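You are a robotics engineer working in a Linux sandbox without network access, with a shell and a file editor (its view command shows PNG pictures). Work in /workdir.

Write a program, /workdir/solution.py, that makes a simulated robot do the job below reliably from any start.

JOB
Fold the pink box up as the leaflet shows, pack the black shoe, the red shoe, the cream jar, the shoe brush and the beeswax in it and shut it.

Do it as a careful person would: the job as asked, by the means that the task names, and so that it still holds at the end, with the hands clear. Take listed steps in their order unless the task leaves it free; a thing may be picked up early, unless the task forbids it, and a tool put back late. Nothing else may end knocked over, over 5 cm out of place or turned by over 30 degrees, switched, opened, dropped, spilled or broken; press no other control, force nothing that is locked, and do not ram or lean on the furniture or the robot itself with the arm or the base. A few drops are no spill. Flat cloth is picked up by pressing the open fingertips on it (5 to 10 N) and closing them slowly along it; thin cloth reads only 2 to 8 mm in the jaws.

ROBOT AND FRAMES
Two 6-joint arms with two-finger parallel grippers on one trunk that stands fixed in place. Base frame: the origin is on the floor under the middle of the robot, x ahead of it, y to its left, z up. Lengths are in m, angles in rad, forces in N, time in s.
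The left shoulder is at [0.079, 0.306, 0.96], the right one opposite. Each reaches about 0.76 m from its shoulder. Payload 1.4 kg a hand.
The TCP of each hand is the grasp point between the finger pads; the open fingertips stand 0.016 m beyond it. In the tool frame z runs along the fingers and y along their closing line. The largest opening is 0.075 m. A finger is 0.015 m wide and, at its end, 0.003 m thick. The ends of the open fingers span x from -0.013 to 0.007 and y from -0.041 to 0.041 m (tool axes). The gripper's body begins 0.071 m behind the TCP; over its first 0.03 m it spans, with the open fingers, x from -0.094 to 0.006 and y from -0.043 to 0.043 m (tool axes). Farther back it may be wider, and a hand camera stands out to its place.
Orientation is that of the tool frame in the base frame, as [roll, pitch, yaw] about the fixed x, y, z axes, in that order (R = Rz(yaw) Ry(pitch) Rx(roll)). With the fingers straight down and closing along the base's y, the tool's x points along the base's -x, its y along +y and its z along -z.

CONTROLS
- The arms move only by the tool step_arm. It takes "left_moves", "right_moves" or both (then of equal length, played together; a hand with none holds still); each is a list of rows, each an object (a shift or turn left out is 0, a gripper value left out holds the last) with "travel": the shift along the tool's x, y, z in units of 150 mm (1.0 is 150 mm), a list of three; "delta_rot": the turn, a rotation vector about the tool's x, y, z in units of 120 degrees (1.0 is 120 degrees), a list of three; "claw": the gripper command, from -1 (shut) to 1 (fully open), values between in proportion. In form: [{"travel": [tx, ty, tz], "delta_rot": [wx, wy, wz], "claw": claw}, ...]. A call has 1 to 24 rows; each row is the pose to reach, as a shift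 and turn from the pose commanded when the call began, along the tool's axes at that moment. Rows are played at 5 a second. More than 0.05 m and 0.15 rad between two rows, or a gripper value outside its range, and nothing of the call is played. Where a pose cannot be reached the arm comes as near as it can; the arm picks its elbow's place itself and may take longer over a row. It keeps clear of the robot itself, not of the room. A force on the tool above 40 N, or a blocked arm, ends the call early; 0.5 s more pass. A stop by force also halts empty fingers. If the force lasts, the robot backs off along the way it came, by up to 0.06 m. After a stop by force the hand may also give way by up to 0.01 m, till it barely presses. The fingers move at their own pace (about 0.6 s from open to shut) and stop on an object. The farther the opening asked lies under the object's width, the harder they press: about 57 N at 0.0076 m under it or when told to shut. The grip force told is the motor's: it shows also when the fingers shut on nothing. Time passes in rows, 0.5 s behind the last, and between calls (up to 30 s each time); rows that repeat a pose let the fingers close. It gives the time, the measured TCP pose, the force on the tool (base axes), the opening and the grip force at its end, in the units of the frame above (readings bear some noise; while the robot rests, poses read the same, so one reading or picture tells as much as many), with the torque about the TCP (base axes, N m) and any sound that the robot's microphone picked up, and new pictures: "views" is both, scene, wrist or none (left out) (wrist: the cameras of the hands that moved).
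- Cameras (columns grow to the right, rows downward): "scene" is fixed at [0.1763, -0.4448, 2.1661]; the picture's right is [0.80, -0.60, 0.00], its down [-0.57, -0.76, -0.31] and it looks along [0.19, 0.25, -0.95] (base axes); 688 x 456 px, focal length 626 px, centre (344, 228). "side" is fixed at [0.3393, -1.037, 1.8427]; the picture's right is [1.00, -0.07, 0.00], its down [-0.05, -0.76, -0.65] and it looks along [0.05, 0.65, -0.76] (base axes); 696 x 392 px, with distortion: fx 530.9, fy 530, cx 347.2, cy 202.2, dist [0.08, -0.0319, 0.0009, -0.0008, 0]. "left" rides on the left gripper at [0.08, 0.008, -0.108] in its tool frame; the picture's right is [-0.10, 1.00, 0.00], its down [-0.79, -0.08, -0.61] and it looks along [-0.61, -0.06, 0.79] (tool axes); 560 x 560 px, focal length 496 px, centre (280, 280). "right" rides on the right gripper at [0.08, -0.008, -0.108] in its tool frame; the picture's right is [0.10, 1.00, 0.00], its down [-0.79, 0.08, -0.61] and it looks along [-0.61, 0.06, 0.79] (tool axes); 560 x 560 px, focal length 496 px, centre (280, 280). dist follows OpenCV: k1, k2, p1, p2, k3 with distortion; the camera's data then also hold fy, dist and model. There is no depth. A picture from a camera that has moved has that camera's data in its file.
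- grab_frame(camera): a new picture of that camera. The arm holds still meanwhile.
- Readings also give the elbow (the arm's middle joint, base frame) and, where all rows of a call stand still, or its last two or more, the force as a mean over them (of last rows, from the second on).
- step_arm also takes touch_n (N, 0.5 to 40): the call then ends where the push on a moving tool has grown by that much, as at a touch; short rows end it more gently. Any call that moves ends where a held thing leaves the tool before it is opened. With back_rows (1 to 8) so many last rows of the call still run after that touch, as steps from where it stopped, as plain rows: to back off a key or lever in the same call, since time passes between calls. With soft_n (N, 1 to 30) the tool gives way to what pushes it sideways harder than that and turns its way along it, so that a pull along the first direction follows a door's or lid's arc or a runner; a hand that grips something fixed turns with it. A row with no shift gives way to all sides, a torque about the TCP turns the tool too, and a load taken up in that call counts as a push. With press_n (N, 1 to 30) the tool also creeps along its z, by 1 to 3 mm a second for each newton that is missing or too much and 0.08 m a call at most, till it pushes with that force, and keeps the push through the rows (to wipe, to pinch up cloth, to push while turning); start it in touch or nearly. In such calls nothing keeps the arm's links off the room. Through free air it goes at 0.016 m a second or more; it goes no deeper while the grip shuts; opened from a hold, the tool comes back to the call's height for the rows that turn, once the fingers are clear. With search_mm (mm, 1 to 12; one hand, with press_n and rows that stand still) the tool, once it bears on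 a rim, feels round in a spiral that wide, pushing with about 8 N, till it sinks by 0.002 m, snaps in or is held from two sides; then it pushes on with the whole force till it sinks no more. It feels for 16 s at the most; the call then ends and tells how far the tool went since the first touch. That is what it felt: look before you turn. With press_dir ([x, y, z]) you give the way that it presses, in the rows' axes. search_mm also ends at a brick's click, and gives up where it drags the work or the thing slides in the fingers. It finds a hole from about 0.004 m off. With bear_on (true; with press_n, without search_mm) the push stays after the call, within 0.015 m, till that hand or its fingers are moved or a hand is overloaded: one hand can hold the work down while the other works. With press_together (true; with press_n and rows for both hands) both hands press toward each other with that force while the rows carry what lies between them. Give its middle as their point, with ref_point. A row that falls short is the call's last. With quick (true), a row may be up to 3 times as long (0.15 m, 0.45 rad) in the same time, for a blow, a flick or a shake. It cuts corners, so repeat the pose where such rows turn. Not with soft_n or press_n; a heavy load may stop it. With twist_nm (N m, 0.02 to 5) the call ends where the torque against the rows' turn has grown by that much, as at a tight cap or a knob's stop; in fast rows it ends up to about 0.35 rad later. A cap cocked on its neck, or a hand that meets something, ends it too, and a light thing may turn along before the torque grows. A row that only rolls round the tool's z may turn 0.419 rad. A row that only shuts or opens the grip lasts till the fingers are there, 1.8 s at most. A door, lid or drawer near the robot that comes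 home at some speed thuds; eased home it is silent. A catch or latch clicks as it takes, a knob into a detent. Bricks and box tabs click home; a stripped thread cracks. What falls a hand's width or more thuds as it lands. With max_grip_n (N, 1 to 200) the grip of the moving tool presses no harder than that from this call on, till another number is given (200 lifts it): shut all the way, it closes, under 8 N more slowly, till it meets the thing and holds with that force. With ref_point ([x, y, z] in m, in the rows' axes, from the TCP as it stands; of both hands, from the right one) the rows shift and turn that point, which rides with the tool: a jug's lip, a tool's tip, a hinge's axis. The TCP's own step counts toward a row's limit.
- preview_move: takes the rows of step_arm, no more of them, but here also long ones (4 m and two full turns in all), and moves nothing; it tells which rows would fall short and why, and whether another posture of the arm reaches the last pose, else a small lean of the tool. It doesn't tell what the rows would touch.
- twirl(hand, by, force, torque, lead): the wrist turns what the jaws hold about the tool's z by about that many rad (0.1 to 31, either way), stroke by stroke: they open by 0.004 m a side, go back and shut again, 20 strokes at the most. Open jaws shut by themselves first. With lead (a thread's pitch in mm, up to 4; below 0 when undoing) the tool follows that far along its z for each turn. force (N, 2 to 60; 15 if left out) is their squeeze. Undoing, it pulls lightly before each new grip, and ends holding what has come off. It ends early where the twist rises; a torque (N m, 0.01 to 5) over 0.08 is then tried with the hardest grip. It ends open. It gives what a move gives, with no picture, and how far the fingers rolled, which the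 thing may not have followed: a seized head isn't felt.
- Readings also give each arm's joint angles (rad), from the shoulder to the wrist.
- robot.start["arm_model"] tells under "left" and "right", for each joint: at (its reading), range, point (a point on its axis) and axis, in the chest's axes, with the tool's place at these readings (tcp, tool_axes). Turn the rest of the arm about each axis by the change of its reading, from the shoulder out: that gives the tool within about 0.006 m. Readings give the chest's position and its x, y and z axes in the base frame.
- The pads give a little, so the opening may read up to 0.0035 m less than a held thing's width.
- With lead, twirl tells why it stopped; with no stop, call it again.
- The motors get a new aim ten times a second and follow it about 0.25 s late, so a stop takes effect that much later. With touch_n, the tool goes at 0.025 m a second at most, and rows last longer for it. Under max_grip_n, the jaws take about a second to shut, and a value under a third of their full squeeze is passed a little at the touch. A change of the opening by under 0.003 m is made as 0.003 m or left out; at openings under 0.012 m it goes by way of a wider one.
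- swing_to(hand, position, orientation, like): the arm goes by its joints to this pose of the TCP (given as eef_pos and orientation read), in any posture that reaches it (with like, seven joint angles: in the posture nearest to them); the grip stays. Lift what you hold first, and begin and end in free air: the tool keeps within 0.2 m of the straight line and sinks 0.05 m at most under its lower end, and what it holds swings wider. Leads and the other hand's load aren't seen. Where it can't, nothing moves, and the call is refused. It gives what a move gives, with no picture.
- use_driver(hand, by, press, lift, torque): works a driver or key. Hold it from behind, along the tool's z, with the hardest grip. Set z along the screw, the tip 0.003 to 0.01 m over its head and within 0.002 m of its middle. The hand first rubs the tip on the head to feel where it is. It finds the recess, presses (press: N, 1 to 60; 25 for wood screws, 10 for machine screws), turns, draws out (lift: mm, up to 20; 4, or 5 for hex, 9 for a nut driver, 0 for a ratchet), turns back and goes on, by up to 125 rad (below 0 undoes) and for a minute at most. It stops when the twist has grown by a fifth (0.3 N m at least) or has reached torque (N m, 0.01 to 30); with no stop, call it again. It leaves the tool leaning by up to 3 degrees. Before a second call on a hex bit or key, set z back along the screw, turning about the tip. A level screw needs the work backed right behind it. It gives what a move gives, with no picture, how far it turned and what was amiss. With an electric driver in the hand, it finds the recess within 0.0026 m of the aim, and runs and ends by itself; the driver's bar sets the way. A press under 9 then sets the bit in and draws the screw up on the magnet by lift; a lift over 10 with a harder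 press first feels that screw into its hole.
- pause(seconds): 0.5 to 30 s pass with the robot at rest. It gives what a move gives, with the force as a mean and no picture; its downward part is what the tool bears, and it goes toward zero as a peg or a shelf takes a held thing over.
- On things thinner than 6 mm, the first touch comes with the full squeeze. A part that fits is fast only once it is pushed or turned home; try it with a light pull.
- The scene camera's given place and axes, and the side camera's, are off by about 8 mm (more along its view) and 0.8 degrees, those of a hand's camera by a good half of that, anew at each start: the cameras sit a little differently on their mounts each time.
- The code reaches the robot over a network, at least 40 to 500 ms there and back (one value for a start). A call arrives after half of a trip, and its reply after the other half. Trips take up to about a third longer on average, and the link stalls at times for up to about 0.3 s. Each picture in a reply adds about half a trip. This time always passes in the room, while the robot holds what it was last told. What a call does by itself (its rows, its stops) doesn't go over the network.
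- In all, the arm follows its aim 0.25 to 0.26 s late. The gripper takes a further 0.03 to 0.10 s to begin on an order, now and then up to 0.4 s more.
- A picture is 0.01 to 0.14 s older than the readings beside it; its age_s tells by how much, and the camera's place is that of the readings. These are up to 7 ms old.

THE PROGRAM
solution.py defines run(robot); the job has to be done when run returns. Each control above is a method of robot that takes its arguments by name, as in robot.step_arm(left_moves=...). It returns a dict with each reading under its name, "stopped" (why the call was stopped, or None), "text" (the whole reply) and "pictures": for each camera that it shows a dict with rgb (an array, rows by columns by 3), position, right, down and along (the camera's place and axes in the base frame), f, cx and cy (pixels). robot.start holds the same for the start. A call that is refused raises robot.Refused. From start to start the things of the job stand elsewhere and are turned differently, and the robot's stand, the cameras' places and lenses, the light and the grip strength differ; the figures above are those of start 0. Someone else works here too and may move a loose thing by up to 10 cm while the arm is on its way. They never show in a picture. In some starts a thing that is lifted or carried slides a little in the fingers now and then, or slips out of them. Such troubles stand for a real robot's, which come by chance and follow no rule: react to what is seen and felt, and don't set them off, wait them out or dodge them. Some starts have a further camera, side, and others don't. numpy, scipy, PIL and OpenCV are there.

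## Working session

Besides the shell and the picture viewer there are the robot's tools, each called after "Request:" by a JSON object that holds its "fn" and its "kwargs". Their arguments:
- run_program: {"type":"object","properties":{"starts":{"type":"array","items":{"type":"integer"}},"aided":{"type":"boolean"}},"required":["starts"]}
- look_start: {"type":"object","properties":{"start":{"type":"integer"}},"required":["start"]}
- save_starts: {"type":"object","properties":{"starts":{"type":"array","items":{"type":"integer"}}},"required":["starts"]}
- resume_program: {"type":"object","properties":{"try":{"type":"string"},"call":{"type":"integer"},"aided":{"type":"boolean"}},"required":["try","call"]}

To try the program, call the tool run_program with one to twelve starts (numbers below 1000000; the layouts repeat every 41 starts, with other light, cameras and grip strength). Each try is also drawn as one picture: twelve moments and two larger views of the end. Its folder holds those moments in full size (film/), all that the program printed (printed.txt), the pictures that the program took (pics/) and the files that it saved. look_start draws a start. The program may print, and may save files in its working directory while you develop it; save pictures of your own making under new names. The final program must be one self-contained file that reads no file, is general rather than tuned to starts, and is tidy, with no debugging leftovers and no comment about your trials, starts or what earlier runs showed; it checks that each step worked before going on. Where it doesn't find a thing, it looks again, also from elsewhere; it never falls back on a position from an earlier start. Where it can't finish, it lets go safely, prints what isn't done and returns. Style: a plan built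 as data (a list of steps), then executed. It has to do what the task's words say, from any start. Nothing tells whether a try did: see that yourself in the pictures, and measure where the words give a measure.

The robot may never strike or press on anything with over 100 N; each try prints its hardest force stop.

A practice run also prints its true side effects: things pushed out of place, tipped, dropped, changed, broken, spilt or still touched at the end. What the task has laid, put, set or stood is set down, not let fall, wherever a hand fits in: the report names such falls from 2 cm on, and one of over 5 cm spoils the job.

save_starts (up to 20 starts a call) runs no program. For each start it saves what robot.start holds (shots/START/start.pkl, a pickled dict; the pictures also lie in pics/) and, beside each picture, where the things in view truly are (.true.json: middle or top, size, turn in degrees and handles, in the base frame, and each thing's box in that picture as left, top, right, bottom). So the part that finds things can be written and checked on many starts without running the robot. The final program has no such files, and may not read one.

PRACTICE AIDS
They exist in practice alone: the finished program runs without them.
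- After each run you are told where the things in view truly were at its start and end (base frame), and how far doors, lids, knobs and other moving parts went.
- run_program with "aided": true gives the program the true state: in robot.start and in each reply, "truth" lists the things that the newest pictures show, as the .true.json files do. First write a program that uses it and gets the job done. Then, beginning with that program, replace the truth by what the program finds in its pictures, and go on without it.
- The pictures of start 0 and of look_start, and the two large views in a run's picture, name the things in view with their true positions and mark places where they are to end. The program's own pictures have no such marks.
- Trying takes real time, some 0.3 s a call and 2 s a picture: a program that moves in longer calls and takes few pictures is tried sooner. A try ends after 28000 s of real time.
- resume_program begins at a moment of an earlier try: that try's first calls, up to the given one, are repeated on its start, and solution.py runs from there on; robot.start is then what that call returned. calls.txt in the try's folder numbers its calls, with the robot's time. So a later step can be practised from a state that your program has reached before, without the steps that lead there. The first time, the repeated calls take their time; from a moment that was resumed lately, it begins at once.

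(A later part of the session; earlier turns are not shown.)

```bash
cd /workdir && cat src/g_fold.py
```

```text
# ---------------------------------------------------------------- folding

def check_box(cell, hands, *ways):
    """Make sure from close by, else from above, that the box has not been moved, and let the ways follow it."""
    world, before = cell.world, cell.world.box()
    world.doubt_box(2, 0.7)
    seen = any(world.see_box(cell.look(hand)) > 0.6 for hand in hands) or world.see_box(cell.look("scene")) > 0.5
    print("  check", hands, seen, apart(world.box(), before))  #D
    expect(seen and (apart(world.box(), before) < (12, 4)).all(), "the box is not where it was")
    for way in ways:
        way.follow(before, world.box())


def take_hold(hold):
    hold.arm.move(hold.at(45), hold.at(28))
    hold.arm.settle(1.5)
    hold.arm.move(*hold.prelude(), hold.at(8), hold.at(3), hold.at(0), *[hold.at(0, 1)] * 3, step=10)
    show("hold", hold)
    expect(length(hold.miss()) < 12 and hold.arm.gap() > 1, "the hand did not get hold of the box")


def let_go(hold):
    hold.arm.move(*[hold.at(0)] * 3, hold.at(15), hold.at(60), step=15)


def take_places(cell, way, hold=None):
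    """Bring the working hand over its place, and let the other one hold the box."""
    park(cell, OTHER[way.arm.hand])
    travel(way.arm, Pose(way.outline()[0].tool, OPEN))
    if hold:
        travel(hold.arm, hold.at(60))
        check_box(cell, [hold.arm.hand, way.arm.hand], way, hold)
        take_hold(hold)
    check_box(cell, [way.arm.hand] + ([hold.arm.hand] if hold else []), way)


@contextlib.contextmanager
def in_place(cell, way, hold=None):
    take_places(cell, way, hold)
    yield way.arm
    if hold:
        let_go(hold)
    park(cell, OTHER[way.arm.hand])


def swept(angles, name, *stages, without=()):
    """The box's points at all stages of a crease's turn."""
    fixed = set(PANELS) - set(family(name))
    return np.concatenate([surface(angles, without)] + [surface({**angles, name: stage}, fixed) for stage in stages])


class SideStroke(Finger):
    """The outer finger's pad lifts a side wall by its edge."""

    WIDTH, YIELD, FIRM, LEAN, GAP = 41.1, 5.7, 11.0, 4.0, 74.0

    def __init__(self, frame, sense, pitch):
        super().__init__(frame, sense, pitch)
        self.cost = np.interp(pitch, (-10, 0, 10, 20), (8, 6.5, 1.5, 0.5))       # the fingertip's corner holds the edge best

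    def beside(self, height, force=(0, 0), off=5.0):
        return self.at(self.WIDTH + off, height - CARD / 2, self.LEAN, self.GAP, force)

    def along_arc(self, angle, rest, overlap, most):
        """The pose with the wall at an angle, its edge so far up the pad, and the force that this takes."""
        need = self.YIELD * np.clip((angle - rest) / (18 + 0.4 * rest), 0, 1)
        inward = min(most, max(need, 2.0) / max(sin(angle), 0.01))
        lift = (need - inward * sin(angle)) / max(cos(angle), 0.3)
        x, z = self.WIDTH * cos(angle) + CARD / 2 * sin(angle), self.WIDTH * sin(angle) - CARD / 2 * cos(angle)
        return self.at(x, z - overlap, self.LEAN, self.GAP, (-inward, lift))

    def outline(self):
        return [self.beside(60), self.along_arc(0, 0, 0, self.FIRM), self.along_arc(24, 0, 0, self.FIRM),
                self.along_arc(45, 5, 3, 8), self.along_arc(70, 5, 3, 8)]


def lift_side_ways(angles, name):
    frame, outward = crease_frame(angles, name), np.sign(CREASE[name][0, 3])
    strokes = [SideStroke(frame, sense, pitch) for sense in (1, -1) for pitch in (-30, -20, -10, 0, 10, 20)]
    holding = holds([(-outward * x, 0) for x in (20, 45, 70)], (-35, -15, 0, 15, 35), (2 * outward, 0, -23))
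    return [(Ways(strokes, surface(angles, family(name))), Ways(holding, swept(angles, name, 70)))]


def touch_table(finger, above, down):
    """Set the fingertip on the table, and take the height read there for the table's."""
    finger.arm.move(above)
    finger.arm.settle()
    finger.arm.move(Pose(down.tool, down.gap, at=down.at), down, step=5)
    if -1.5 < finger.miss()[2] < 5:
        finger.frame = shift(z=finger.miss()[2]) @ finger.frame


def meet_edge(stroke, force):
    """Push the finger against the flap's edge, and take the place where it stops for the edge's. Tells if it does stop."""
    touch_table(stroke, stroke.beside(10), stroke.beside(0, (0, -2)))
    stroke.arm.move(stroke.beside(0, (-3, -3), 0), stroke.beside(0, (-force, -2), 0), step=6)
    if length(stroke.miss()[:2]) > 16:
        return False
    stroke.frame = shift(*np.clip(stroke.miss()[:2], -10, 10)) @ stroke.frame
    stroke.arm.move(stroke.beside(0, (-force, -2), 0), step=6)
    show("anch", stroke)
    return True


def lift_side(cell, name, stroke, hold):
    """A first, short stroke leaves the edge a little off the table, so that the second gets under it."""
    with in_place(cell, stroke, hold) as arm:
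        frame = stroke.frame
        cell.world.set_angle(name, 0, 15)
        for angle in range(10, 39, 4) if meet_edge(stroke, stroke.FIRM) else ():
            arm.move(stroke.along_arc(angle, 0, 0, stroke.FIRM), step=3)
            show(angle, stroke)
            if stroke.push()[0] > -6:
                arm.move(stroke.at(10, 30, stroke.LEAN, stroke.GAP))
            if stroke.place()[1] > stroke.WIDTH * sin(23) - CARD / 2:
                break
        stroke.frame = frame
        arm.move(stroke.beside(12), step=12)
        if not meet_edge(stroke, 8):
            arm.move(stroke.beside(0))
        arm.move(*[stroke.along_arc(angle, 5, 3, 8) for angle in range(10, 71, 5)], step=3)
        show("up", stroke)
        lifted = stroke.push()[0] < -2.5
        stroke.frame = frame
        arm.move(stroke.at(stroke.place()[0], 35, stroke.LEAN, stroke.GAP), stroke.beside(35), stroke.beside(60), step=10)
        expect(lifted, f"the {name} slipped off the finger")
        cell.world.set_angle(name, 43, 5)


class Clamp(Finger):
    """The jaws take a raised flap from its free edge and turn it round its crease; the table holds the rest flat."""

    RADIUS, PEAK = 18.0, 152.0

    def around(self, angle, inner=0.0, outer=0.0, back=0.0, press=0.0):
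        """The tool in line with the flap at an angle, the pads so far to its inner and outer side."""
        radius = self.RADIUS + back
        return self.at(radius * cos(angle) + outer * sin(angle), radius * sin(angle) - outer * cos(angle),
                       90 - angle, inner + outer, (0, -press))

    def astride(self, back=0.0):
        return self.around(80, 8, 39, back)

    def outline(self):
        return [self.astride(60), self.astride(-6), self.around(110), self.around(self.PEAK, press=3)]


def bend_side_ways(angles, name):
    frame = crease_frame(angles, name)
    clamps = [Clamp(frame, sense, pitch) for sense in (1, -1) for pitch in (-40, -30, -20, -10, 0, 10, 20)]
    return [(Ways(clamps, surface(angles, family(name))), None)]


def bend_side(cell, name, clamp):
    """Bend a side far over, so that it springs back to upright. Jaws that have only its rim take it again, deeper."""
    back = np.clip(20 * sin(cell.world.angle(name)) - clamp.RADIUS, -9, 0)
    with in_place(cell, clamp) as arm:
        arm.move(clamp.astride(60), clamp.astride(30))
        arm.settle(1.5)
        arm.move(clamp.astride(back))
        show("astride", clamp)
        cell.world.set_angle(name, 0, 30)
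        arm.move(*[clamp.around(80, 8, outer, back) for outer in (30, 22, 14)])
        for _ in range(3):
            arm.move(*[clamp.around(80, half, half, back) for half in (8, 4, 0, 0, 0)])
            show("clamped", clamp)
            expect(arm.squeeze() or arm.gap() > 1, f"the {name} is not between the jaws")
            arm.move(*[clamp.around(angle, press=3) for angle in np.linspace(85, clamp.PEAK, 11)], turn=7)
            expect(arm.squeeze() or arm.gap() > 1, f"the {name} slipped from the jaws")
            if arm.gap() < 4 and clamp.place()[1] < 17.5:
                cell.call("pause", seconds=7)
                cell.creased.add(name)
            show("over", clamp)
            arm.move(*[clamp.around(angle) for angle in range(135, 84, -10)], *[clamp.around(85, 12, 12)] * 3)
            if name in cell.creased:
                break
            back = -2
        for crease in family(name):
            cell.world.set_angle(crease, 85 if crease == name else -13, 4)
        arm.move(clamp.around(85, 12, 12, 60))
        show("rel", clamp)


def mix(before, after, share):
    return {name: angle + (after[name] - angle) * share for name, angle in before.items()}


class Grip(Way):
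    """The jaws take a flap and lead it from where it stands over a peak, and back to where it will rest.

    With no pitch the tool points at the crease, else partly along it. To spare the wrist it may start rolled ahead
    of the flap, which the jaws then bring round as they shut.
    """

    def __init__(self, name, stages, sense, pitch, ahead, spot, play):
        self.name, self.spot, self.pitch, self.sense, self.play = name, spot, pitch, sense, play
        self.start, self.peak, self.rest = stages
        self.taken = {**self.start, name: self.start[name] + ahead}
        self.turn = rz(pitch) @ pose_of(np.c_[(0, sense, 0), (0, 0, -sense), (-1, 0, 0)])
        self.frame, self.cost = np.eye(4), ahead / 15

    def at(self, angles, play=0.0, back=0.0):
        lead, pivot = max(self.taken[self.name] - angles[self.name], 0), 8 * cos(self.pitch)
        flap = self.frame @ crease_frame(angles, self.name) @ ry(-angles[self.name]) @ shift(*self.spot)
        return Pose(flap @ shift(pivot) @ ry(-lead) @ shift(-pivot) @ self.turn @ shift(z=-TIP - back), 2 * play + 0.5 * lead)

    def through(self, before, after, count):
        return [self.at(mix(before, after, share)) for share in np.linspace(0, 1, count)]

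    def outline(self):
        return [self.at(self.start, self.play, 50), self.at(self.start, self.play), *self.through(self.taken, self.peak, 7),
                self.at(self.rest, 10, 50)]


def grip_ways(angles, name, peak, places, play, touched, holding, held=()):
    """Ways to grip a flap at places given as (pitch, spot), and to hold the box meanwhile."""
    peak = {**angles, **peak}
    rest = {**mix(peak, angles, 0.6), name: 0.635 * (peak[name] - 11)}
    grips = [Grip(name, (angles, peak, rest), sense, pitch, ahead, spot, play)
             for sense in (1, -1) for pitch, spot in places for ahead in (0, 25, 50)]
    stages = [mix(angles, peak, share) for share in (0, 0, *np.linspace(0, 1, 7))] + [rest]
    return [(Ways(grips, [surface(stage, touched) for stage in stages]),
             Ways(holding, np.concatenate([surface(stage, held) for stage in stages[2:9:2]])))]


def ear_ways(angles, name):
    outward, up = np.sign(CREASE[name][0, 3]), np.sign(crease_frame(angles, name)[2, 1])
    places = [(up * pitch, (33 - 6 * cos(pitch), up)) for pitch in (60, 75, 90, 105, 120)]
    spots = [(-outward * x, y) for x, y in ((65, 0), (80, 175), (0, 200), (70, -125))]
    side = PANELS[name][0]
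    return grip_ways({**angles, side: 88}, name, {name: 153}, places, 17, (name, side), holds(spots, (-45, 0, 45, 90), (0, 0, -8)))


def wing_ways(angles, name):
    up = np.sign(CREASE[name][0, 3])
    places = [(up * pitch, (16 + 8 * sin(pitch), up * 18 * sin(pitch))) for pitch in (20, 40, 55, 70, 85)]
    return grip_ways(angles, name, {name: 150, "back wall": min(angles["back wall"], 30)}, places, 13, [name], front_pinches(-75, -40, 0, 40, 75), FRONT)


def flap_ways(angles, name):
    places = [(pitch, (15 + 6 * abs(sin(pitch)), 85 * np.sign(pitch) * (abs(pitch) > 35))) for pitch in range(-75, 76, 15)]
    return grip_ways(angles, name, {name: 118, "back wall": min(angles["back wall"], 20)}, places, 13, [name], front_pinches(-75, -40, 0, 40, 75), FRONT)


def turn_flap(cell, name, grip, hold):
    with in_place(cell, grip, hold) as arm:
        arm.move(*[grip.at(grip.start, grip.play, 50)] * 2, grip.at(grip.start, grip.play, 30))
        arm.settle(1.5)
        arm.move(*[grip.at(grip.start, play) for play in (grip.play, 9, 4)], *grip.through(grip.start, grip.taken, 5),
                 *[grip.at(grip.taken)] * 3, step=10)
        show("clamped", grip)
        expect(arm.squeeze(), f"the {name} is not between the jaws")
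        cell.world.set_angle(name, 40, 20)
        arm.move(*grip.through(grip.taken, grip.peak, 12), turn=7)
        expect(arm.squeeze(), f"the {name} slipped from the jaws")
        cell.call("pause", seconds=5)
        cell.creased.add(name)
        show("over", grip)
        arm.move(*grip.through(grip.peak, grip.rest, 6), *[grip.at(grip.rest, 10)] * 2, grip.at(grip.rest, 10, 50), turn=7)
        show("rel", grip)
        for crease in lineage(name):
            cell.world.set_angle(crease, grip.rest[crease], 5)


class Roll(Finger):
    """The inner fingertip lifts the front wall by the inner wall's edge, pushes it over and presses it down inside."""

    WIDTH, TORQUE, BACK, GAP, LEAN = 87.6, 270.0, 2.7, 55.0, -2.0
    TOP = 41.1

    def tip(self, x, z, force=(0, 0), gap=GAP, lean=LEAN):
        return self.at(x, z, lean, gap, force, inner=True)

    def beside(self, height, force=(0, 0), off=5.0):
        return self.tip(self.WIDTH + self.BACK + off, height - CARD / 2, force)

    def rising(self, angle, overlap, rest=None, peak=45):
        """The three panels rise as one, their edge so far up the finger's back; rest is where they spring back to."""
        need = np.interp(angle, (0, 22, 40, 85), (0, 300, 310, 220)) / self.WIDTH
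        inward = min(8.0, max(need, 2.0) / max(sin(angle), 0.01))
        if rest:
            need *= np.clip((angle - rest) / (peak - rest), 0, 1)
            inward = need / sin(angle)
        lift = (need - inward * sin(angle)) / max(cos(angle), 0.3)
        x, z = self.WIDTH * cos(angle) + CARD / 2 * sin(angle), self.WIDTH * sin(angle) - CARD / 2 * cos(angle)
        return self.tip(x + self.BACK + 0.17 * overlap, z - overlap, (-inward, lift))

    def tipping(self, angle, overlap, more=0.0):
        """The front wall stands against the sides, and the inner wall tips over by an angle."""
        radius = self.WIDTH - self.TOP - overlap
        along, across = np.array([-sin(angle), cos(angle)]), np.array([-cos(angle), -sin(angle)])
        x, z = (self.BACK, self.TOP) + radius * along - CARD / 2 * across
        force = np.interp(angle, (0, 28, 90), (0, 255, 210)) / radius + more
        ease = np.interp(angle, (45, 80), (0, 1))
        return self.tip(x + 2 * ease, z, (1.3 * ease - force * cos(angle), -force * sin(angle)))

    def tipped(self):
        """The angle to which the finger has tipped the inner wall."""
        x, z = self.place() - (self.BACK, self.TOP)
        return bearing(z, -x)

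    def astride(self, gap, z, press=0.0):
        """The jaws lie round the doubled wall."""
        return self.tip(-4.5 - max(gap - 9, 0) / 2, z, (0, -press), gap, 0)

    def outline(self):
        return [self.beside(60), self.rising(0, 0), self.rising(45, 3), self.tipping(28, 8), self.tipping(60, 8),
                self.tip(-30, 31, (1, -10), 42, 0), self.tip(-8, 5, (0, -22), 0, 0)]


def roll_ways(angles, name):
    frame = crease_frame(angles, name)
    rolls = [Roll(frame, sense, pitch) for sense in (1, -1) for pitch in (-30, -20, -10, 0, 10, 20)]
    holding = holds([(x, 45) for x in (-35, 0, 35)], (70, 90, 110), (0, -3, -22))
    return [(Ways(rolls, surface(angles, FRONT)), Ways(holding, swept(angles, name, 90)))]


def loosen_front(roll):
    """Each stroke leaves the edge higher, so that the next gets farther under it."""
    arm, frame = roll.arm, roll.frame
    meet_edge(roll, 7)
    arm.move(*[roll.rising(angle, 0) for angle in (6, 12, 18, 20, 18, 12, 6)], roll.beside(4, (-2, 0), 0), roll.beside(4), step=4)
    show("rel", roll)
    roll.frame = frame
    meet_edge(roll, 5)
    arm.move(*[roll.rising(angle, 3) for angle in range(5, 46, 5)], step=5)
    show(45, roll)
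    expect(roll.push()[0] < -1.5, "the front wall slipped off the finger")
    arm.move(*[roll.rising(angle, 3, 20) for angle in range(40, 9, -10)], step=10)


def raise_front(roll, rest, bent):
    """Stand the front wall up from the angle at which it rests, and tip the inner wall over from how far it is bent."""
    arm, overlap = roll.arm, 9 + 0.16 * bent
    arm.move(roll.beside(6), step=10)
    arm.move(*[roll.rising(angle, overlap, rest, rest + 22) for angle in (*range(12, 61, 4), *range(65, 96, 5))], step=8)
    show(95, roll)
    for last in range(30, 91, 15):
        arm.move(*[roll.tipping(angle, 9) for angle in (last - 10, last - 5, last)], step=5)
        show(("tip", last, "%.0f" % roll.tipped()), roll)
        for more in (1.5, 3, 4.5):      # where the ears hold the wall back, the push must stay square to it
            if roll.tipped() < last - 10:
                arm.move(*[roll.tipping(roll.tipped() + lead, 9, more) for lead in (4, 8, 12)], step=5)
                show(("more", more, "%.0f" % roll.tipped()), roll)
        arm.cell.world.set_angle("wall top", max(0.635 * (roll.tipped() - 22), bent), 7)
        expect(last <= bent + 20 or length(roll.push()) > 3, "the inner wall slipped off the finger")
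        expect(roll.tipped() > last - 18, "the inner wall is caught on an ear")


def latch_front(cell, roll):
    """Press the inner wall down, pinch it home, and push it down under a light grip till its tabs click."""
    arm, clicks = roll.arm, cell.clicks
    for x, z, force in ((-30, 36, 8), (-30, 31, 10), (-28, 25, 10), (-26, 19, 9), (-23, 13, 7), (-23, 13, 10), (-23, 13, 13)):
        arm.move(roll.tip(x, z, (1, -force), 42, 0), step=4)
        show(("down", z), roll)
        if roll.place()[1] < 17:
            break
    expect(roll.place()[1] < 26, "the inner wall does not go down into the box")
    for gap in (26, 20, 14):
        arm.move(*[roll.tip(1.5 - gap, 10, (0, 0), gap, 0)] * 2, step=4)
    for grip in (15, 13, 21, 14, 23, 13, 25, 14, 23, 12, 27, 14, 25, 16):
        with contextlib.suppress(Stuck):
            if arm.gap() > 10:
                arm.move(*[roll.astride(0, 10)] * 6, *[roll.astride(0, 5, 22)] * 4, step=4, max_grip_n=200)
                show("pinched", roll)
            if cell.clicks < clicks + 2:
                arm.move(*[roll.astride(0, 10)] * 2, *[roll.astride(20, 13)] * 4, step=4)
                arm.move(*[roll.astride(0, 13)] * 8, step=4, max_grip_n=grip)
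                arm.move(*[roll.astride(0, 5, max(22, grip + 3))] * 4, step=4)
                show(("pushed", grip, arm.reading("grasp_force")), roll)
        if cell.clicks >= clicks + 2:
            for crease, angle in (("front wall", 90), ("wall top", 80), ("inner wall", 100)):
                cell.world.set_angle(crease, angle, 0.05)
            break
    arm.move(roll.astride(0, 6), *[roll.astride(28, 8)] * 4, step=4, max_grip_n=200)
    expect(cell.clicks >= clicks + 2, "the inner wall's tabs did not click into their slots")
    arm.move(roll.astride(28, 70))
    show("rel", roll)


def roll_front(cell, name, roll, hold):
    world = cell.world
    rest, bent = world.angle(name), max(world.angle("wall top"), 0)
    with in_place(cell, roll, hold):
        world.set_angle(name, 20, 30)
        if rest < 14:
            loosen_front(roll)
        for end in ENDS:
            world.set_angle(f"{end} side", 88, 5)
        raise_front(roll, max(rest, 18), bent)
        latch_front(cell, roll)


class LidStroke(Finger):
    """The back of the shut fingers goes under the edge of the lid's flap and raises lid and back wall."""

    WIDTH, TILT, MOST = 201.5, 8.0, 96.0

    def beside(self, height):
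        return self.at(self.WIDTH + 12, height, 30, 0.0)

    def under(self, angle, rest=0.0):
        """The edge lies on the fingers' back at an angle; rest is where the lid springs back to."""
        need, overlap = np.interp(angle, (rest, rest + 26, 100), (0, 260, 220)) / self.WIDTH, 20.0
        lean, slant = np.interp(angle, (20, 80), (30, 10)), max(angle, 35)
        x = self.WIDTH * cos(angle) + 6 - overlap * sin(lean)
        return self.at(x, self.WIDTH * sin(angle) - overlap * cos(lean), lean, 0.0, (-need * cos(90 - slant), need * sin(90 - slant)))

    def outline(self):
        return [self.beside(70), self.beside(3)] + [self.under(angle) for angle in (10, 35, 60, 80, self.MOST)]


def raise_lid_ways(angles, name):
    frame = crease_frame(angles, name)
    strokes = [LidStroke(frame, sense, pitch, along) for sense in (1, -1) for pitch in (-30, -15, 0, 15) for along in (-60, 0, 60)]
    return [(Ways(strokes, surface(angles, family(name))),
             Ways(front_pinches(-60, 0, 60, height=15), swept({**angles, "lid": 22}, name, 20, 45, 70, 86, without=FRONT)))]


def raise_lid(cell, name, stroke, hold):
    """The holding hand tips the box, so that the lid's edge comes off the table."""
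    with in_place(cell, stroke, hold) as arm:
        toe = hold.frame @ shift(y=-72.2)
        hold.arm.move(hold.at(0, 1).moved(toe @ rx(stroke.TILT) @ inverse(toe)), turn=2)
        show("tilt", hold)
        arm.move(*[stroke.beside(70)] * 2, stroke.beside(25))
        arm.settle(1.5)
        arm.move(stroke.beside(3), stroke.under(7), step=8)
        show("under", stroke)
        cell.world.set_angle(name, 0, 30)
        arm.move(*[stroke.under(angle) for angle in range(10, 35, 4)], step=10)
        show(34, stroke)
        expect(stroke.push()[0] < -0.7, "the fingers did not get under the lid")
        hold.arm.move(hold.at(0, 1), turn=2)
        arm.move(*[stroke.under(angle) for angle in np.arange(36, stroke.MOST + 1, 4)], step=16)
        show("top", stroke)
        cell.call("pause", seconds=3)
        arm.move(*[stroke.under(angle, 54) for angle in range(92, 41, -5)], step=20)
        arm.move(Pose(shift(z=50) @ arm.goal.tool))
        show("back", stroke)
        cell.world.set_angle(name, 42, 15)
        cell.world.set_angle("lid", 1, 2)
```

```bash
cd /workdir && cat src/e_start.py
```

```text
# ---------------------------------------------------------------- getting about, looking round and calibrating

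EYE = np.array([80.0, 0, -108.0])               # a hand camera's place in the tool
GAZE = unit([-0.39, 0, 0.92])                   # the middle of the part of its picture that the fingers leave free


def upright(hand, point, lean=0.0, tilt=0.0, roll=0.0):
    """The tool's turn over a point: leaning out from the arm's foot, tilted sideways and rolled."""
    return rz(bearing(point[0] - 60, point[1] - 300 * SIDE[hand])) @ ry(-lean) @ rx(tilt) @ rz(roll) @ DOWN


def aimed(turn, target, distance):
    """The tool pose with the given turn whose camera looks at the target."""
    return shift(*(np.asarray(target) - apply(turn, EYE + GAZE * distance))) @ turn


def steepness(eye, target):
    return bearing(length((eye - target)[..., :2]), (eye - target)[..., 2])


def raised(arm, tool, height):
    """A pose so much higher; where the arm needs that, drawn in or out or leaning out. It may still be out of reach."""
    centre = shift(*tool[:3, 3]) @ rz(bearing(*(tool - FOOT[arm.hand])[:2, 3]))
    draws, leans = grid((0, 12, 25, 45, 70, -25, -50), (0, 6, 12, 20, 30)).T
    tools = centre @ shift(-draws, 0, height) @ ry(-leans) @ inverse(centre) @ tool
    margins = arm.plan(Pose(tools))[2]
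    return tools[np.where(margins > 1.5, abs(draws) + 2 * leans, 1000 - margins).argmin()] if height > 0 else tool


def travel(arm, pose):
    """Go to a pose, high enough for the hand and its load to pass over all that stands on the table."""
    obstacles, best, ends = arm.cell.obstacles(), (-np.inf, None), np.array([arm.goal.tool, pose.tool])
    for level in TABLE + np.array([0, 100, 140, 180, 220, 260, 300]):
        lifted = np.array([raised(arm, end, level - end[2, 3]) for end in ends])
        if level > TABLE and (arm.plan(Pose(lifted))[2] < np.minimum(arm.plan(Pose(ends))[2], 1)).any():
            continue
        q = solve(arm.hand, np.array([ends[0], *lifted, ends[1]]))
        way = forward(arm.hand, np.concatenate([np.linspace(q[i], q[i + 1], count)[1:] for i, count in enumerate((4, 24, 4))]))
        room = hand_clearance(way, np.full(len(way), OPEN), obstacles)
        if arm.load is not None:
            room = np.minimum(room, cKDTree(obstacles).query(apply(way, arm.load))[0].min(1))
        room = room[np.min(length(way[:, None, :3, 3] - ends[:, :3, 3]), 1) > 15].min(initial=ENOUGH)
        best = max(best, (room, lifted, way), key=lambda option: option[0])
        if room >= ENOUGH:
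            break
    _, (up, over), way = best
    if arm.load is not None:
        return arm.move(*map(Pose, way), step=30, turn=7, holding=True)
    if up[2, 3] > ends[0, 2, 3]:
        arm.move(Pose(up), step=40)
    try:
        arm.swing(Pose(over, pose.gap))
    except arm.cell.robot.Refused:
        arm.move(*[Pose(tool, pose.gap) for tool in way[3:-3]], step=30, turn=7)
    if over[2, 3] > ends[1, 2, 3]:
        arm.move(pose, step=35)


def parked(hand, back=0):
    place = 200 - 140 * back, (560 + 40 * back) * SIDE[hand], 990
    return shift(*place) @ upright(hand, place)


def park(cell, *hands, back=0):
    """Take hands out of the way and out of the scene camera's view."""
    for hand in hands or HANDS:
        arm, tool = cell.arms[hand], parked(hand, back)
        if length((arm.goal.tool - tool)[:3, 3]) > 30 or arm.goal.gap < OPEN - 3:
            travel(arm, Pose(tool, OPEN))


def in_plain_view(cell, points):
    """Whether the scene camera sees points, well inside its picture and past the parked arms."""
    view = View("scene", cell.robot.start["pictures"]["scene"])
    arms = np.concatenate([balls(links(hand, solve(hand, parked(hand))), OPEN) for hand in HANDS])
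    pixels, hiding = (view.pixels(apply(inverse(cell.world.camera(view)), each)) for each in (points, arms))
    return (abs(pixels - view.centre) < view.centre - 14).all(-1) & (cKDTree(hiding).query(pixels)[0] > 30)


def back_off(arm):
    """Set down what the hand holds, let go, and draw the fingers out of whatever they are in."""
    if arm.goal.force.any() or length(arm.push()) > 2:
        arm.move(Pose(arm.tool()), step=15)
    arm.astray = 0.0
    if arm.load is not None and arm.gap() > 8:
        drop = apply(arm.goal.tool, arm.load)[:, 2].min() - TABLE
        for _ in range(int(drop / 8) + 1):
            arm.move(Pose(shift(z=-8) @ arm.goal.tool, 0.0))
            if arm.push()[2] < -3:
                break
    arm.load, gap = None, min(arm.gap() + 14, OPEN)
    if arm.goal.tool[2, 3] < TABLE + 200:
        arm.move(*[Pose(arm.goal.tool, gap)] * 3, max_grip_n=200)
        with contextlib.suppress(Stuck):
            arm.move(Pose(arm.goal.tool @ shift(z=-30)), step=10)
        while arm.goal.tool[2, 3] < TABLE + 200:
            arm.move(Pose(raised(arm, arm.goal.tool, 40)), step=15)


def withdraw(cell):
    """Free both hands and park them, as far as that can be done."""
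    steps = [functools.partial(back_off, arm) for arm in cell.arms.values()]
    for step in steps + [functools.partial(park, cell, hand) for hand in HANDS * 2]:
        with contextlib.suppress(Stuck, cell.robot.Refused):
            step()


def find_box(world, view):
    """Bring the box's place up to date from a picture of the whole table, also if it has been moved."""
    best = 0.0, None
    for reach, turn, grain, enough in ((0, 0, 0, 0.8), (40, 16, 6, 0.6), (140, 56, 10, 0.6), (260, 180, 16, 0.45)):
        state = world.state
        for _ in range(2 if reach and world.loose_creases() else 1):
            if reach:
                state = world.search_box(view, 16, 6, world.search_box(view, reach, turn, state, grain), grain=4)
            trial = copy.deepcopy(world)
            trial.set_box(world.box(state), *((20, 8) if reach else (4, 1.5)))
            trial.search_angles(view)
            state = trial.state
        best = max(best, (trial.see_box(view, least=0.45), trial), key=lambda fit: fit[0])
        if best[0] > enough:
            world.state, world.covariance = best[1].state, best[1].covariance
            return
    raise Stuck("the box cannot be made out")


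def peek(arm, target, like=None, distance=260):
    """A picture of a spot, taken as steeply as can be and from a pose that is like another one."""
    choices = grid((-10, 5, 20, 35), [0], range(-120, 121, 20))
    poses = stack([Pose(aimed(upright(arm.hand, target, *choice), target, distance), OPEN) for choice in choices])
    room = sweep(arm, poses, arm.cell.obstacles(), spare=-10)[0] * (steepness(apply(poses.tool, EYE), target) > 42)
    expect(room.max() > 5, f"the {arm.hand} hand cannot get a view")
    costs = length(solve(arm.hand, poses.tool) - solve(arm.hand, arm.goal.tool if like is None else like)) + choices[:, 0] / 25
    travel(arm, poses[np.where(room > 5, costs, np.inf).argmin()])
    return arm.cell.look(arm.hand)


def find_thing(cell, view, name):
    """Look for a thing where it was, and then all over the table."""
    tiles = grid(np.arange(cell.near_edge + 90, 800, 180), np.arange(cell.left_edge - 90, -720, -180))
    last = [([cell.things[name][:2, 3]], 20)] if name in cell.things else []
    for centres, reach in last + [(tiles, 94)]:
        score, pose = see_thing(view, cell.world, name, centres, reach)
        if score > SURE[name] and cell.inside_table(pose[:2, 3]) > -5 and room_to(cell.fixtures[:, :2], pose[None, :2, 3]) > 10:
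            cell.things[name] = pose
            return True
    return False


def look_round(cell, names):
    """Search the table with the hands' cameras, for things that the camera over it does not show."""
    spots = grid(cell.near_edge + np.array([90, 290]), np.arange(cell.left_edge - 90, -640, -200))
    for spot in sorted(spots, key=lambda spot: spot[1]):
        arm = cell.arms[HANDS[int(spot[1] < 0)]]
        if all(name in cell.things for name in names):
            break
        with contextlib.suppress(Stuck, cell.robot.Refused):
            park(cell, OTHER[arm.hand])
            view = peek(arm, (*spot, TABLE), distance=370)
            for name in names:
                if name not in cell.things:
                    find_thing(cell, view, name)
    park(cell)


def survey(cell, surroundings=False):
    """With the hands parked, see where the box and the loose things are, and if wanted all else."""
    world = cell.world
    park(cell)
    view = cell.look("scene")
    find_box(world, view)
    if surroundings:
        cell.near_edge, cell.left_edge = see_table(view, world)
        leaflet, match = see_leaflet(view, world)
        expect(match > 0.6, "the leaflet cannot be made out")
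        cell.fixtures = apply(leaflet, LEAFLET)
    missing = [name for name in THINGS if name not in cell.packed and not find_thing(cell, view, name)]
    unknown = [name for name in missing if name not in cell.things]
    if unknown:
        park(cell, back=1)
        wider = cell.look("scene")
        unknown = [name for name in unknown if not find_thing(cell, wider, name)]
    if unknown and all(arm.calibrated for arm in cell.arms.values()):
        look_round(cell, unknown)
    if surroundings:
        cell.fixtures = np.r_[cell.fixtures, see_bystanders(view, world, cell.obstacles())]
    take_stock(cell)
    print("  survey", world.state[:3], believed(world), "|", truebox(), hinges(), "missing", missing, thing_errors(cell))  #D


def calibration_views(cell, hand, count):
    """Poses as unlike each other as can be from which the hand's camera sees the blank's rim."""
    arm, box, random = cell.arms[hand], cell.world.box(), np.random.default_rng(len(cell.setbacks))
    corners = apply(box, [(x, y, 0) for x in (-135, 135) for y in (-125, 110, 230)])
    poses = stack([Pose(aimed(upright(hand, target, *random.uniform((-10, -35, -100), (35, 35, 100))), target,
                              random.uniform(250, 330)), OPEN) for target in random.choice(corners, 1500)])
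    x, y, z = poses.point().T
    poses = poses[(x > 250) & (x < 500) & (y * SIDE[hand] > -130) & (np.minimum(z, apply(poses.tool, EYE)[:, 2]) > TABLE + 100)]
    poses = poses[sweep(arm, poses, cell.fixtures, spare=-30)[0] > 15]
    joints = arm.plan(poses)[0] * (2, 2, 2, 1.5, 1.5, 0.7)
    chosen = [np.linalg.norm(joints - joints.mean(0), axis=1).argmin()]
    while len(chosen) < count:
        chosen.append(np.linalg.norm(joints[:, None] - joints[chosen], axis=2).min(1).argmax())
    return [poses[i] for i in chosen]


def calibrate(cell, hand, wanted=7):
    """Learn where an arm's fingers truly are from pictures of them and of the flat blank, which must lie still."""
    arm, world = cell.arms[hand], cell.world
    before, fingers, matched = copy.deepcopy(world), False, 0
    for pose in calibration_views(cell, hand, 2 * wanted):
        try:
            travel(arm, pose)
        except cell.robot.Refused:
            continue
        view = cell.look(hand)
        fingers = fingers or world.see_fingers(view)
        if matched < 2:
            matched += world.see_box(view, world.search_box(view, 48, 8), (30, 20)) > 0.6
        else:
            matched += world.see_box(view) > 0.6
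        if fingers and matched >= wanted:
            break
    park(cell, hand)
    after, view = copy.deepcopy(before), cell.look("scene")
    find_box(after, view)
    if not fingers or matched < wanted or (apart(after.box(), before.box()) > (3, 1)).any():
        cell.world = after
        raise Stuck(f"the {hand} arm's calibration did not come out")
    world.see_box(view)
    arm.calibrated = True
```

```bash
cd /workdir && cat src/j_shut.py src/i_move.py
```

```text
# ---------------------------------------------------------------- shutting the lid

class Sweep(Way):
    """The fingers' slanted edges raise the lid and hook over its rim; then their tips press it down."""

    WALL, LID, TORQUE, GAP, HARDEST = 41.1, 128.1, 240.0, 50.0, 18.0
    RAMP, HOOK = np.array([-24.0, 0, -8]), np.array([-45.0, 0, -31])

    def __init__(self, angles, phase):
        self.frame, self.rest, self.phase = crease_frame(angles, "back wall"), angles["back wall"] + angles["lid"], phase
        self.reach, self.misfelt = 54.0, 1.5

    def at(self, spot, x, z, lean, force):
        return Pose(self.frame @ shift(x, 0, z) @ ry(lean) @ rz(180) @ DOWN @ shift(*-spot), self.GAP,
                    self.frame[:3, :3] @ (force[0], 0, force[1]), spot)

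    def behind(self, angle):
        """The lid and the back wall rise as one."""
        radius, spot = self.WALL + self.LID + 1, self.RAMP + (self.HOOK - self.RAMP) * np.clip((angle - 72) / 24, 0, 1)
        need = self.TORQUE / radius * np.clip((angle - self.rest) / 25, 0, 1)
        return self.at(spot, radius * cos(angle), radius * sin(angle), np.clip(95 - angle, 0, 45), (-need * sin(angle), need * cos(angle)))

    def hooked(self, slope):
        """Pushing down the lid keeps the box from sliding."""
        need, along = self.TORQUE / self.LID, np.interp(slope, (50, 75), (2, 5))
        force = along * cos(slope) - need * sin(slope), -along * sin(slope) - need * cos(slope)
        return self.at(self.HOOK, -(self.LID + 1) * cos(slope), self.WALL + (self.LID + 1) * sin(slope), np.interp(slope, (38, 56), (-12, 0)), force)

    def on_lid(self, slope, lean=45, back=-0.3, down=4.5):
        slope += self.misfelt * min(slope / 8, 1)
        off = CARD / 2 + FINGER_END * abs(sin(lean - slope))
        x, z = off * sin(slope) - self.reach * cos(slope), self.WALL + self.reach * sin(slope) + off * cos(slope)
        return self.at(np.array([0, 0, TIP]), x, z, lean, (back, -down))

    def feel_lid(self, lean=45):
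        """The lid's slope, and how far along it the fingertips stand. They sink in a little as they press."""
        x, _, z = apply(inverse(self.frame) @ self.arm.tool(), (0, 0, TIP)) - (0, 0, self.WALL)
        off = CARD / 2 + FINGER_END * abs(sin(lean - bearing(-x, z))) - 0.1 * length(self.arm.push())
        return bearing(-x, z) - bearing(np.hypot(x, z), off) - self.misfelt, np.hypot(x, z)

    def outline(self):
        start = self.behind(self.rest - 10)
        return [[Pose(shift(z=60) @ start.tool, self.GAP), start, self.behind(70), self.behind(98), self.hooked(78)],
                [self.hooked(56), self.hooked(36), self.on_lid(30, -12), self.on_lid(27, 15), self.on_lid(0, 0, 0, 13)],
                [self.on_lid(25), self.on_lid(7, 45, -4.5, 12)]][self.phase]


class Shoehorn(Finger):
    """The back of a finger folds the lid's flap in by its edge, and guides that down behind the front wall."""

    STAGES = ((24, 2, 62, 0.5), (24, -5, 58, 2.6), (23, -11, 54, 3.5), (21, -16, 51, 3.9))      # the lid's slope, x, z, push
    DESCENT = ((17, -16, 43, 3.9), (13, -15, 38, 3.7), (9, -14, 38, 3.2))
    BACK, higher = 2.7, 0.0

    def tip(self, x, z, push=0.0):
        return self.at(x + self.BACK, z, 20, 60.0, (-push, 0), inner=True)

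    def holds_flap(self):
        """Whether the finger is behind the front wall with the flap against it."""
        return -25 < self.place()[0] < -7.5 and self.push()[0] < -1.8

    def outline(self):
        return [self.tip(32, 95), self.tip(22, 57), self.tip(*self.STAGES[-1][1:]), self.tip(*self.DESCENT[1][1:])]


def shut_ways(angles, _):
    walls, frame = surface(angles, family("back wall") + FRONT), crease_frame(angles, "front wall")
    horns = [Shoehorn(frame, sense, pitch) for sense in (1, -1) for pitch in (-30, -20, -10, 0, 10, 20)]
    helps = (Ways(front_pinches(-100, -70, 70, 100), surface({**angles, "back wall": 90, "lid": 12}, FRONT)), None,
             Ways(horns, surface({**angles, "back wall": 90, "lid": 77}, FRONT + ["lid", "lid flap"])))
    return [(Ways([Sweep(angles, phase)], walls), help) for phase, help in enumerate(helps)]


def lower_lid(cell, sweep, pinch):
    """Bring the lid up and over till its flap hangs just above the front wall."""
    arm, (top, start) = sweep.arm, sweep.outline()[:2]
    arm.move(top, top, top.toward(start, 0.5))
    arm.settle(1.5)
    arm.move(start, step=12)
    arm.move(*[sweep.behind(angle) for angle in np.linspace(sweep.rest - 6, 98, 18)], sweep.hooked(80), step=10)
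    show("hooked", sweep)
    expect(arm.push()[2] < -1.8, "the fingers did not hook over the lid's rim")
    cell.world.set_angle("back wall", 90, 1)
    cell.world.set_angle("lid", 12, 3)
    let_go(pinch)
    park(cell, pinch.arm.hand)
    arm.move(*[sweep.hooked(slope) for slope in (74, 68, 62, 56, 52, 48, 44, 40, 36)], step=6)
    show(36, sweep)
    arm.move(*[sweep.on_lid(*stage) for stage in ((33, -12), (32, -12), (31, 0), (30, 15), (29, 30), (28, 45))], step=6)
    show(29, sweep)
    cell.world.set_angle("lid", 62, 3)


def move_both(cell, sweep, horn, slope, x, z, push):
    """Send the lid to a slope and the other hand to a place. The hand on the lid keeps the box from sliding."""
    down = sweep.press + 0.7 * push
    cell.move({sweep.arm: [sweep.on_lid(slope, 45, -0.3 - max(0.75 * push, 0.38 * down - 1), down)],
               horn.arm: [horn.tip(x, z, push)]}, step=4, turn=3)
    show(("A", slope, "%.1f %.1f" % (sweep.feel_lid()[0] - slope, down)), sweep); show("   B", horn)  #D


def lead_lid(cell, sweep, horn, slope, x, z, push, within=2.0):
    """The same, with the force that the lid turns out to take. While the other hand pushes, that is not eased."""
    for _ in range(5):
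        move_both(cell, sweep, horn, slope, x, z, push)
        off, at_most = sweep.feel_lid()[0] - slope, sweep.press == sweep.HARDEST
        off = max(off, 0) if push else off
        sweep.press = np.clip(sweep.press + np.clip(0.45 * off, -3, 3), -2, sweep.HARDEST)
        if abs(off) < within or at_most:
            return


def feel_front(horn):
    """How far the front wall stands out from where it is thought to be."""
    horn.arm.move(horn.tip(28, 57), horn.tip(28, 32, 0.1), step=12)
    horn.arm.settle()
    for x in range(20, -11, -3):
        horn.arm.move(horn.tip(x, 32, 0.1), step=4)
        show(("front", x), horn)
        if horn.push()[0] < -1.2:
            break
    return horn.place()[0] - horn.BACK - CARD / 2


def see_lid(cell, sweep, horn):
    """Let both hands follow the box, which may have slid, and learn by how much the lid's slope is misfelt."""
    world, before, view = cell.world, cell.world.box(), cell.look(horn.arm.hand)
    world.set_angle("lid", 180 - world.angle("back wall") - sweep.feel_lid()[0], 3)
    world.doubt_box(2, 0.7)
    trial = copy.deepcopy(world)
    seen = trial.see_box(view) > 0.7
    if not seen:
        trial = copy.deepcopy(world)
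        trial.set_angle("back wall", 87, 2)
        trial.set_angle("lid", world.angle("lid") + 5, 6)
        trial.set_box(trial.box(trial.search_box(view, 32, 6, grain=4)), 6, 2)
        seen = trial.see_box(view, wider=(30, 20)) > 0.6
    if seen:
        world.state, world.covariance = trial.state, trial.covariance
    else:
        world.set_box(before @ shift(y=-feel_front(horn)), 3, 1)
    for way in (sweep, horn):
        way.follow(before, world.box())
    if seen:
        slope = 180 - world.angle("back wall") - world.angle("lid")
        sweep.misfelt = np.clip(sweep.misfelt + sweep.feel_lid()[0] - slope, -1, 5)


def take_flap_down(cell, sweep, horn):
    """Tells whether the flap's edge has gone below the rim. Where it sticks high on the finger, that is slipped up under it."""
    for slips in range(3):
        if slips:
            move_both(cell, sweep, horn, 13, -16, horn.place()[1] + 15, 3.7)
        for stage in horn.DESCENT:
            if not horn.holds_flap():
                return sweep.feel_lid()[0] < 12
            lead_lid(cell, sweep, horn, *stage, within=3.5)
        if sweep.feel_lid()[0] < 14.5:
            break
    return sweep.feel_lid()[0] < 16.5


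def steer_flap_in(cell, sweep, horn):
    """One hand presses the lid down while the other holds its flap in. Tells whether that has gone inside."""
    stages = np.add(horn.STAGES, (0, 0, horn.higher, 0))
    sweep.reach, sweep.press = sweep.feel_lid()[1], 3.5
    lead_lid(cell, sweep, horn, 24, 22, stages[0, 2], 0, within=1.5)
    horn.arm.settle()
    for stage in stages:
        lead_lid(cell, sweep, horn, *stage)
    folded = horn.place()[0] < -9.5         # too near its crease, the flap does not give
    horn.higher += 4 if folded else -6
    if folded and take_flap_down(cell, sweep, horn):
        x, z = horn.place()
        horn.arm.move(horn.tip(x - horn.BACK, z, 1.5), horn.tip(x + 2, max(z, 52)), horn.tip(32, 75), step=5)
        show(("out", True), sweep)
        return True
    sweep.press = 3.5
    for stage in stages[::-1]:
        move_both(cell, sweep, horn, *stage)
    horn.arm.move(horn.tip(32, 75), step=5)
    show(("out", False), sweep)
    return False


def press_home(sweep):
    """Press the lid right down. Tells whether it has got there, which it does not with its flap outside."""
    sweep.arm.move(sweep.on_lid(4, 20, 0, 12), sweep.on_lid(0, 0, 0, 13), sweep.on_lid(0, 0, 0, 13), step=4)
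    show("home", sweep)
    if sweep.miss()[2] > 0:
        return False
    sweep.arm.cell.call("pause", seconds=5)
    sweep.arm.move(sweep.on_lid(0, 0, 0, 0.1), sweep.on_lid(16, 0, 0, 0.1), step=3)
    show("eased", sweep)
    return True


def tuck_flap(cell, sweep, horn):
    """The lid would spring open if it were let go, so it stays under the fingers till its flap is in and holds it."""
    for _ in range(5):
        with contextlib.suppress(Stuck, cell.robot.Refused):
            travel(horn.arm, horn.outline()[0])
            see_lid(cell, sweep, horn)
            print("  lid felt", sweep.feel_lid(), "mis %.1f" % sweep.misfelt, believed(cell.world), truebox())  #D
            if steer_flap_in(cell, sweep, horn):
                park(cell, horn.arm.hand)
                if press_home(sweep):
                    break
        sweep.arm.astray = horn.arm.astray = 0.0
        sweep.arm.move(sweep.on_lid(26, 45, -2, 3), step=4)
    sweep.arm.move(Pose(shift(z=50) @ sweep.arm.goal.tool), step=8)


def shut_lid(cell, _, sweep, pinch, *later):
    world, before, horn = cell.world, cell.world.box(), later[-1]
    take_places(cell, sweep, pinch)
    horn.follow(before, world.box())
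    try:
        lower_lid(cell, sweep, pinch)
        tuck_flap(cell, sweep, horn)
        for crease, angle in (("back wall", 88), ("lid", 93), ("lid flap", 86)):
            world.set_angle(crease, angle, 1.5)
        park(cell)
        view = cell.look("scene")
        find_box(world, view)
        print("  lid covers %.2f" % world.card_share(view, "lid"))  #D
        expect(world.card_share(view, "lid") > 0.95, "the lid has come open again")
    except (Stuck, cell.robot.Refused):
        world.set_angle("back wall", 50, 12)
        world.set_angle("lid", 0.6 * world.angle("lid"), 20)
        raise


# ---------------------------------------------------------------- moving the box

def glide(stops):
    """The box's poses, at most 20 mm and 5 degrees apart, on the straight ways between places."""
    stops = np.array(stops)
    legs = [np.linspace(a, b, int(max(length((b - a)[:2]) / 20, abs(b - a)[2] / 5)) + 2)[1:] for a, b in zip(stops, stops[1:])]
    return box_at(*np.concatenate([stops[:1], *legs]).T)


def box_room(cell, boxes):
    """The room that the box has at some poses: to the fixtures, to the robot, and before it tips off the table."""
    points = apply(boxes, surface(cell.world.angles(), lowest=0)[::2])
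    rooms = [cKDTree(cell.fixtures).query(points, distance_upper_bound=40)[0] - 5, distance_to(BEAM, points),
             length(points[..., :2]) - COLUMN, cell.inside_table(apply(boxes, [(0, 0, 0), (0, 55, 0)])) - 30]
    return np.min([room.min(-1) for room in rooms], 0)


class Routes:
    """The ways on which the box has room to go from where it is: straight, or by a spot on which it is turned."""

    def __init__(self, cell):
        self.cell, self.start, self.spans = cell, place_of(cell.world.box()), {}
        self.least = min(10, box_room(cell, cell.world.box()) - 2)

    def clear(self, boxes):
        return box_room(self.cell, boxes) >= self.least

    def span(self, spot):
        """The least and the greatest turn that the box can make on a spot."""
        if spot not in self.spans:
            self.spans[spot] = 1, -1
            if self.clear(glide([self.start, (*spot, self.start[2])])).all():
                clear = self.clear(box_at(*spot, self.start[2] + np.arange(0, 361, 6)))
                self.spans[spot] = 6 - 6 * np.cumprod(clear[::-1]).sum(), 6 * np.cumprod(clear).sum() - 6
        return self.spans[spot]

    def to(self, goal):
        """The box's poses on the shortest way to a goal, if there is one."""
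        start, goal, options = self.start, place_of(goal), []
        turn = wrap(goal[2] - start[2])
        for turn in (turn, turn - np.copysign(360, turn)):
            options += [(turn, None)] + [(turn, spot) for spot in itertools.product(range(250, 501, 25), range(-240, 241, 40))]

        def stops(turn, spot):
            return np.array([start] + ([(*spot, start[2]), (*spot, start[2] + turn)] if spot else []) + [(*goal[:2], start[2] + turn)])

        for turn, spot in sorted(options, key=lambda option: length(np.diff(stops(*option), axis=0) * (1, 1, 4)).sum()):
            if spot is None or self.span(spot)[0] <= turn <= self.span(spot)[1]:
                if self.clear(glide(stops(turn, spot)[-2:])).all():
                    return glide(stops(turn, spot))


class Press:
    """Shut fingertips that press on a spot of the flat blank and take it along."""

    FORCE, DRAG = 9.0, 0.4
    SPOTS = [(panel.format(end), (sign * x, y)) for sign, end in zip((-1, 1), ENDS) for panel, x, y in (
        ("inner wall", 100, -140), ("front wall", 105, -91), ("{} front ear", 142, -94), ("{} back ear", 142, 88),
        ("back wall", 105, 88), ("{} wing", 133, 175), ("lid", 95, 130), ("lid", 95, 215), ("lid flap", 85, 252))]

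    def __init__(self, arm, spot, lean):
        self.arm, self.spot, self.lean = arm, np.array([*spot, CARD]), lean

    def at(self, box, height=0.0, way=None):
        """Over the spot, or pressing on it and dragging it some way."""
        point, end = apply(box, self.spot) + (0, 0, height), np.array([-FINGER_END * np.sign(self.lean), 0, TIP])
        force = (0, 0, 0) if way is None else self.FORCE * (self.DRAG * unit(way) - (0, 0, 1))
        return Pose(shift(*point) @ upright(self.arm.hand, point, self.lean) @ shift(*-end), 0.0, force, end)

    def along(self, boxes):
        return [self.at(box, 0, way) for box, way in zip(boxes, np.gradient(apply(boxes, self.spot), axis=0))]


def best_slide(cell, boxes):
    """The two presses that can take the blank farthest through a row of poses, and how many poses that is."""
    angles, options = cell.world.angles(), {}
    flat = [spot for panel, spot in Press.SPOTS if apply(unfold(np.eye(4), angles)[panel], (*spot, 0))[2] < 1.5]
    for hand, arm in cell.arms.items():
        presses = [Press(arm, spot, lean) for spot in flat for lean in (0, 15, 30)]
        poses = stack([stack([press.at(boxes[0], 60), *press.along(boxes)]) for press in presses])
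        room, filled = sweep(arm, poses, cell.fixtures)
        room[:, 1:] = np.minimum(room[:, 1:], hand_clearance(inverse(boxes) @ poses.tool[:, 1:], poses.gap[:, 1:], surface(angles)))
        options[hand] = list(zip(presses, np.minimum.accumulate(room, 1), filled))
    pairs = []
    for (this, this_room, these), (that, that_room, those) in itertools.product(*options.values()):
        span, room = length(this.spot - that.spot), np.minimum(this_room, that_room)
        if span > 150 and room[2] > 5:
            cost = max(300 - span, 0) / 15 + (this.lean + that.lean) / 10
            pairs.append(((room > 5).sum() - 1, min(room[room > 5][-1], 12) - cost, [this, that], these, those))
    best = (1, 0, None)
    for count, score, presses, these, those in sorted(pairs, key=lambda pair: pair[:2], reverse=True):
        if count > best[0]:
            clear = np.minimum.accumulate(between(these, those)) > 12
            best = max(best, (min(count, clear.sum() - 1), score, presses), key=lambda option: option[:2])
    return best[0], best[2]


def slide(cell, presses, boxes):
    def move(poses, **options):
        cell.move({press.arm: poses(press) for press in presses}, **options)

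    park(cell)
    for press in presses:
        travel(press.arm, press.at(boxes[0], 60))
    check_box(cell, HANDS)
    move(lambda press: [press.at(boxes[0], 8)], step=20)
    move(lambda press: [press.at(boxes[0]), press.at(boxes[0], 0, np.zeros(3)), press.along(boxes)[0]], step=6)
    move(lambda press: press.along(boxes)[1:], step=11)
    cell.world.set_box(boxes[-1], 8, 3)
    move(lambda press: [press.at(boxes[-1], 0, np.zeros(3)), press.at(boxes[-1]), Pose(raised(press.arm, press.at(boxes[-1]).tool, 60))], step=12)


def best_pinch(cell, boxes, ways):
    best = (1, -np.inf, None)
    for arm in cell.arms.values():
        rooms = dict(zip(ways.ways, ways.room))
        for count, box in enumerate(boxes, 1):
            rooms = {way: min(room, rooms[way]) for way, room, _ in ways.open_to(arm, box, cell.fixtures) if way in rooms and room > 5}
            if not rooms:
                break
            way = max(rooms, key=lambda way: rooms[way] - way.cost)
            best = max(best, (count, rooms[way] - way.cost, way.given(arm, boxes[0])), key=lambda option: option[:2])
    return best[0], best[2]


def best_carry(cell, boxes):
    """How far through a row of poses a pinch can take the box, and that pinch. The latched front wall is the best handle."""
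    angles = cell.world.angles()
    sides = [f"{end} side" for end in ENDS if angles[f"{end} side"] > 75]
    if angles["inner wall"] > 80:
        count, pinch = best_pinch(cell, boxes, Ways(front_pinches(-95, -50, 0, 50, 95), np.r_[surface(angles, sides + FRONT), cell.contents()]))
        if count >= min(len(boxes), 3):
            return count, pinch
    walls = [crease_frame(angles, name) @ ry(4) @ shift(y=y, z=30 if cell.packed else 23) @ rz(90) for name in sides for y in (-35, 0, 35)]
    return best_pinch(cell, boxes, Ways(pinches(Pinch, walls), np.r_[surface(angles, sides), cell.contents()]))


def carry(cell, pinch, boxes):
    with in_place(cell, pinch) as arm:
        take_hold(pinch)
        start = inverse(cell.world.box())
        arm.move(*[pinch.at(0, 1).moved(box @ start) for box in boxes[1:]], step=14, turn=5)
        arm.settle(1.5)
        pinch.frame = boxes[-1]
        cell.world.set_box(boxes[-1], 6, 2)
        let_go(pinch)


def bring_box(cell, goal):
    """Take the box to a goal leg by leg: by a wall if one stands, else by pressing on it."""
    for _ in range(8):
        if (apart(cell.world.box(), goal) < (10, 4)).all():
            return
        boxes = Routes(cell).to(goal)
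        expect(boxes is not None, "the box has no way to where it should go")
        walled = any(cell.world.angle(f"{end} side") > 75 for end in ENDS)
        count, means = (best_carry if walled else best_slide)(cell, boxes)
        expect(count > 1, "the hands cannot move the box on")
        print("== leg", place_of(boxes[0]), place_of(boxes[count - 1]), count, "of", len(boxes), means.arm.hand if walled else [(p.spot[:2], p.lean) for p in means])  #D
        start, leg = inverse(boxes[0]), boxes[:count]
        poses = [means.at(0).moved(box @ start) for box in leg] if walled else [pose for press in means for pose in press.along(leg)]
        if not make_room(cell, Space(cell, boxes, poses)):
            (carry if walled else slide)(cell, means, leg)
        survey(cell)
    raise Stuck("the box does not get to where it should go")
```

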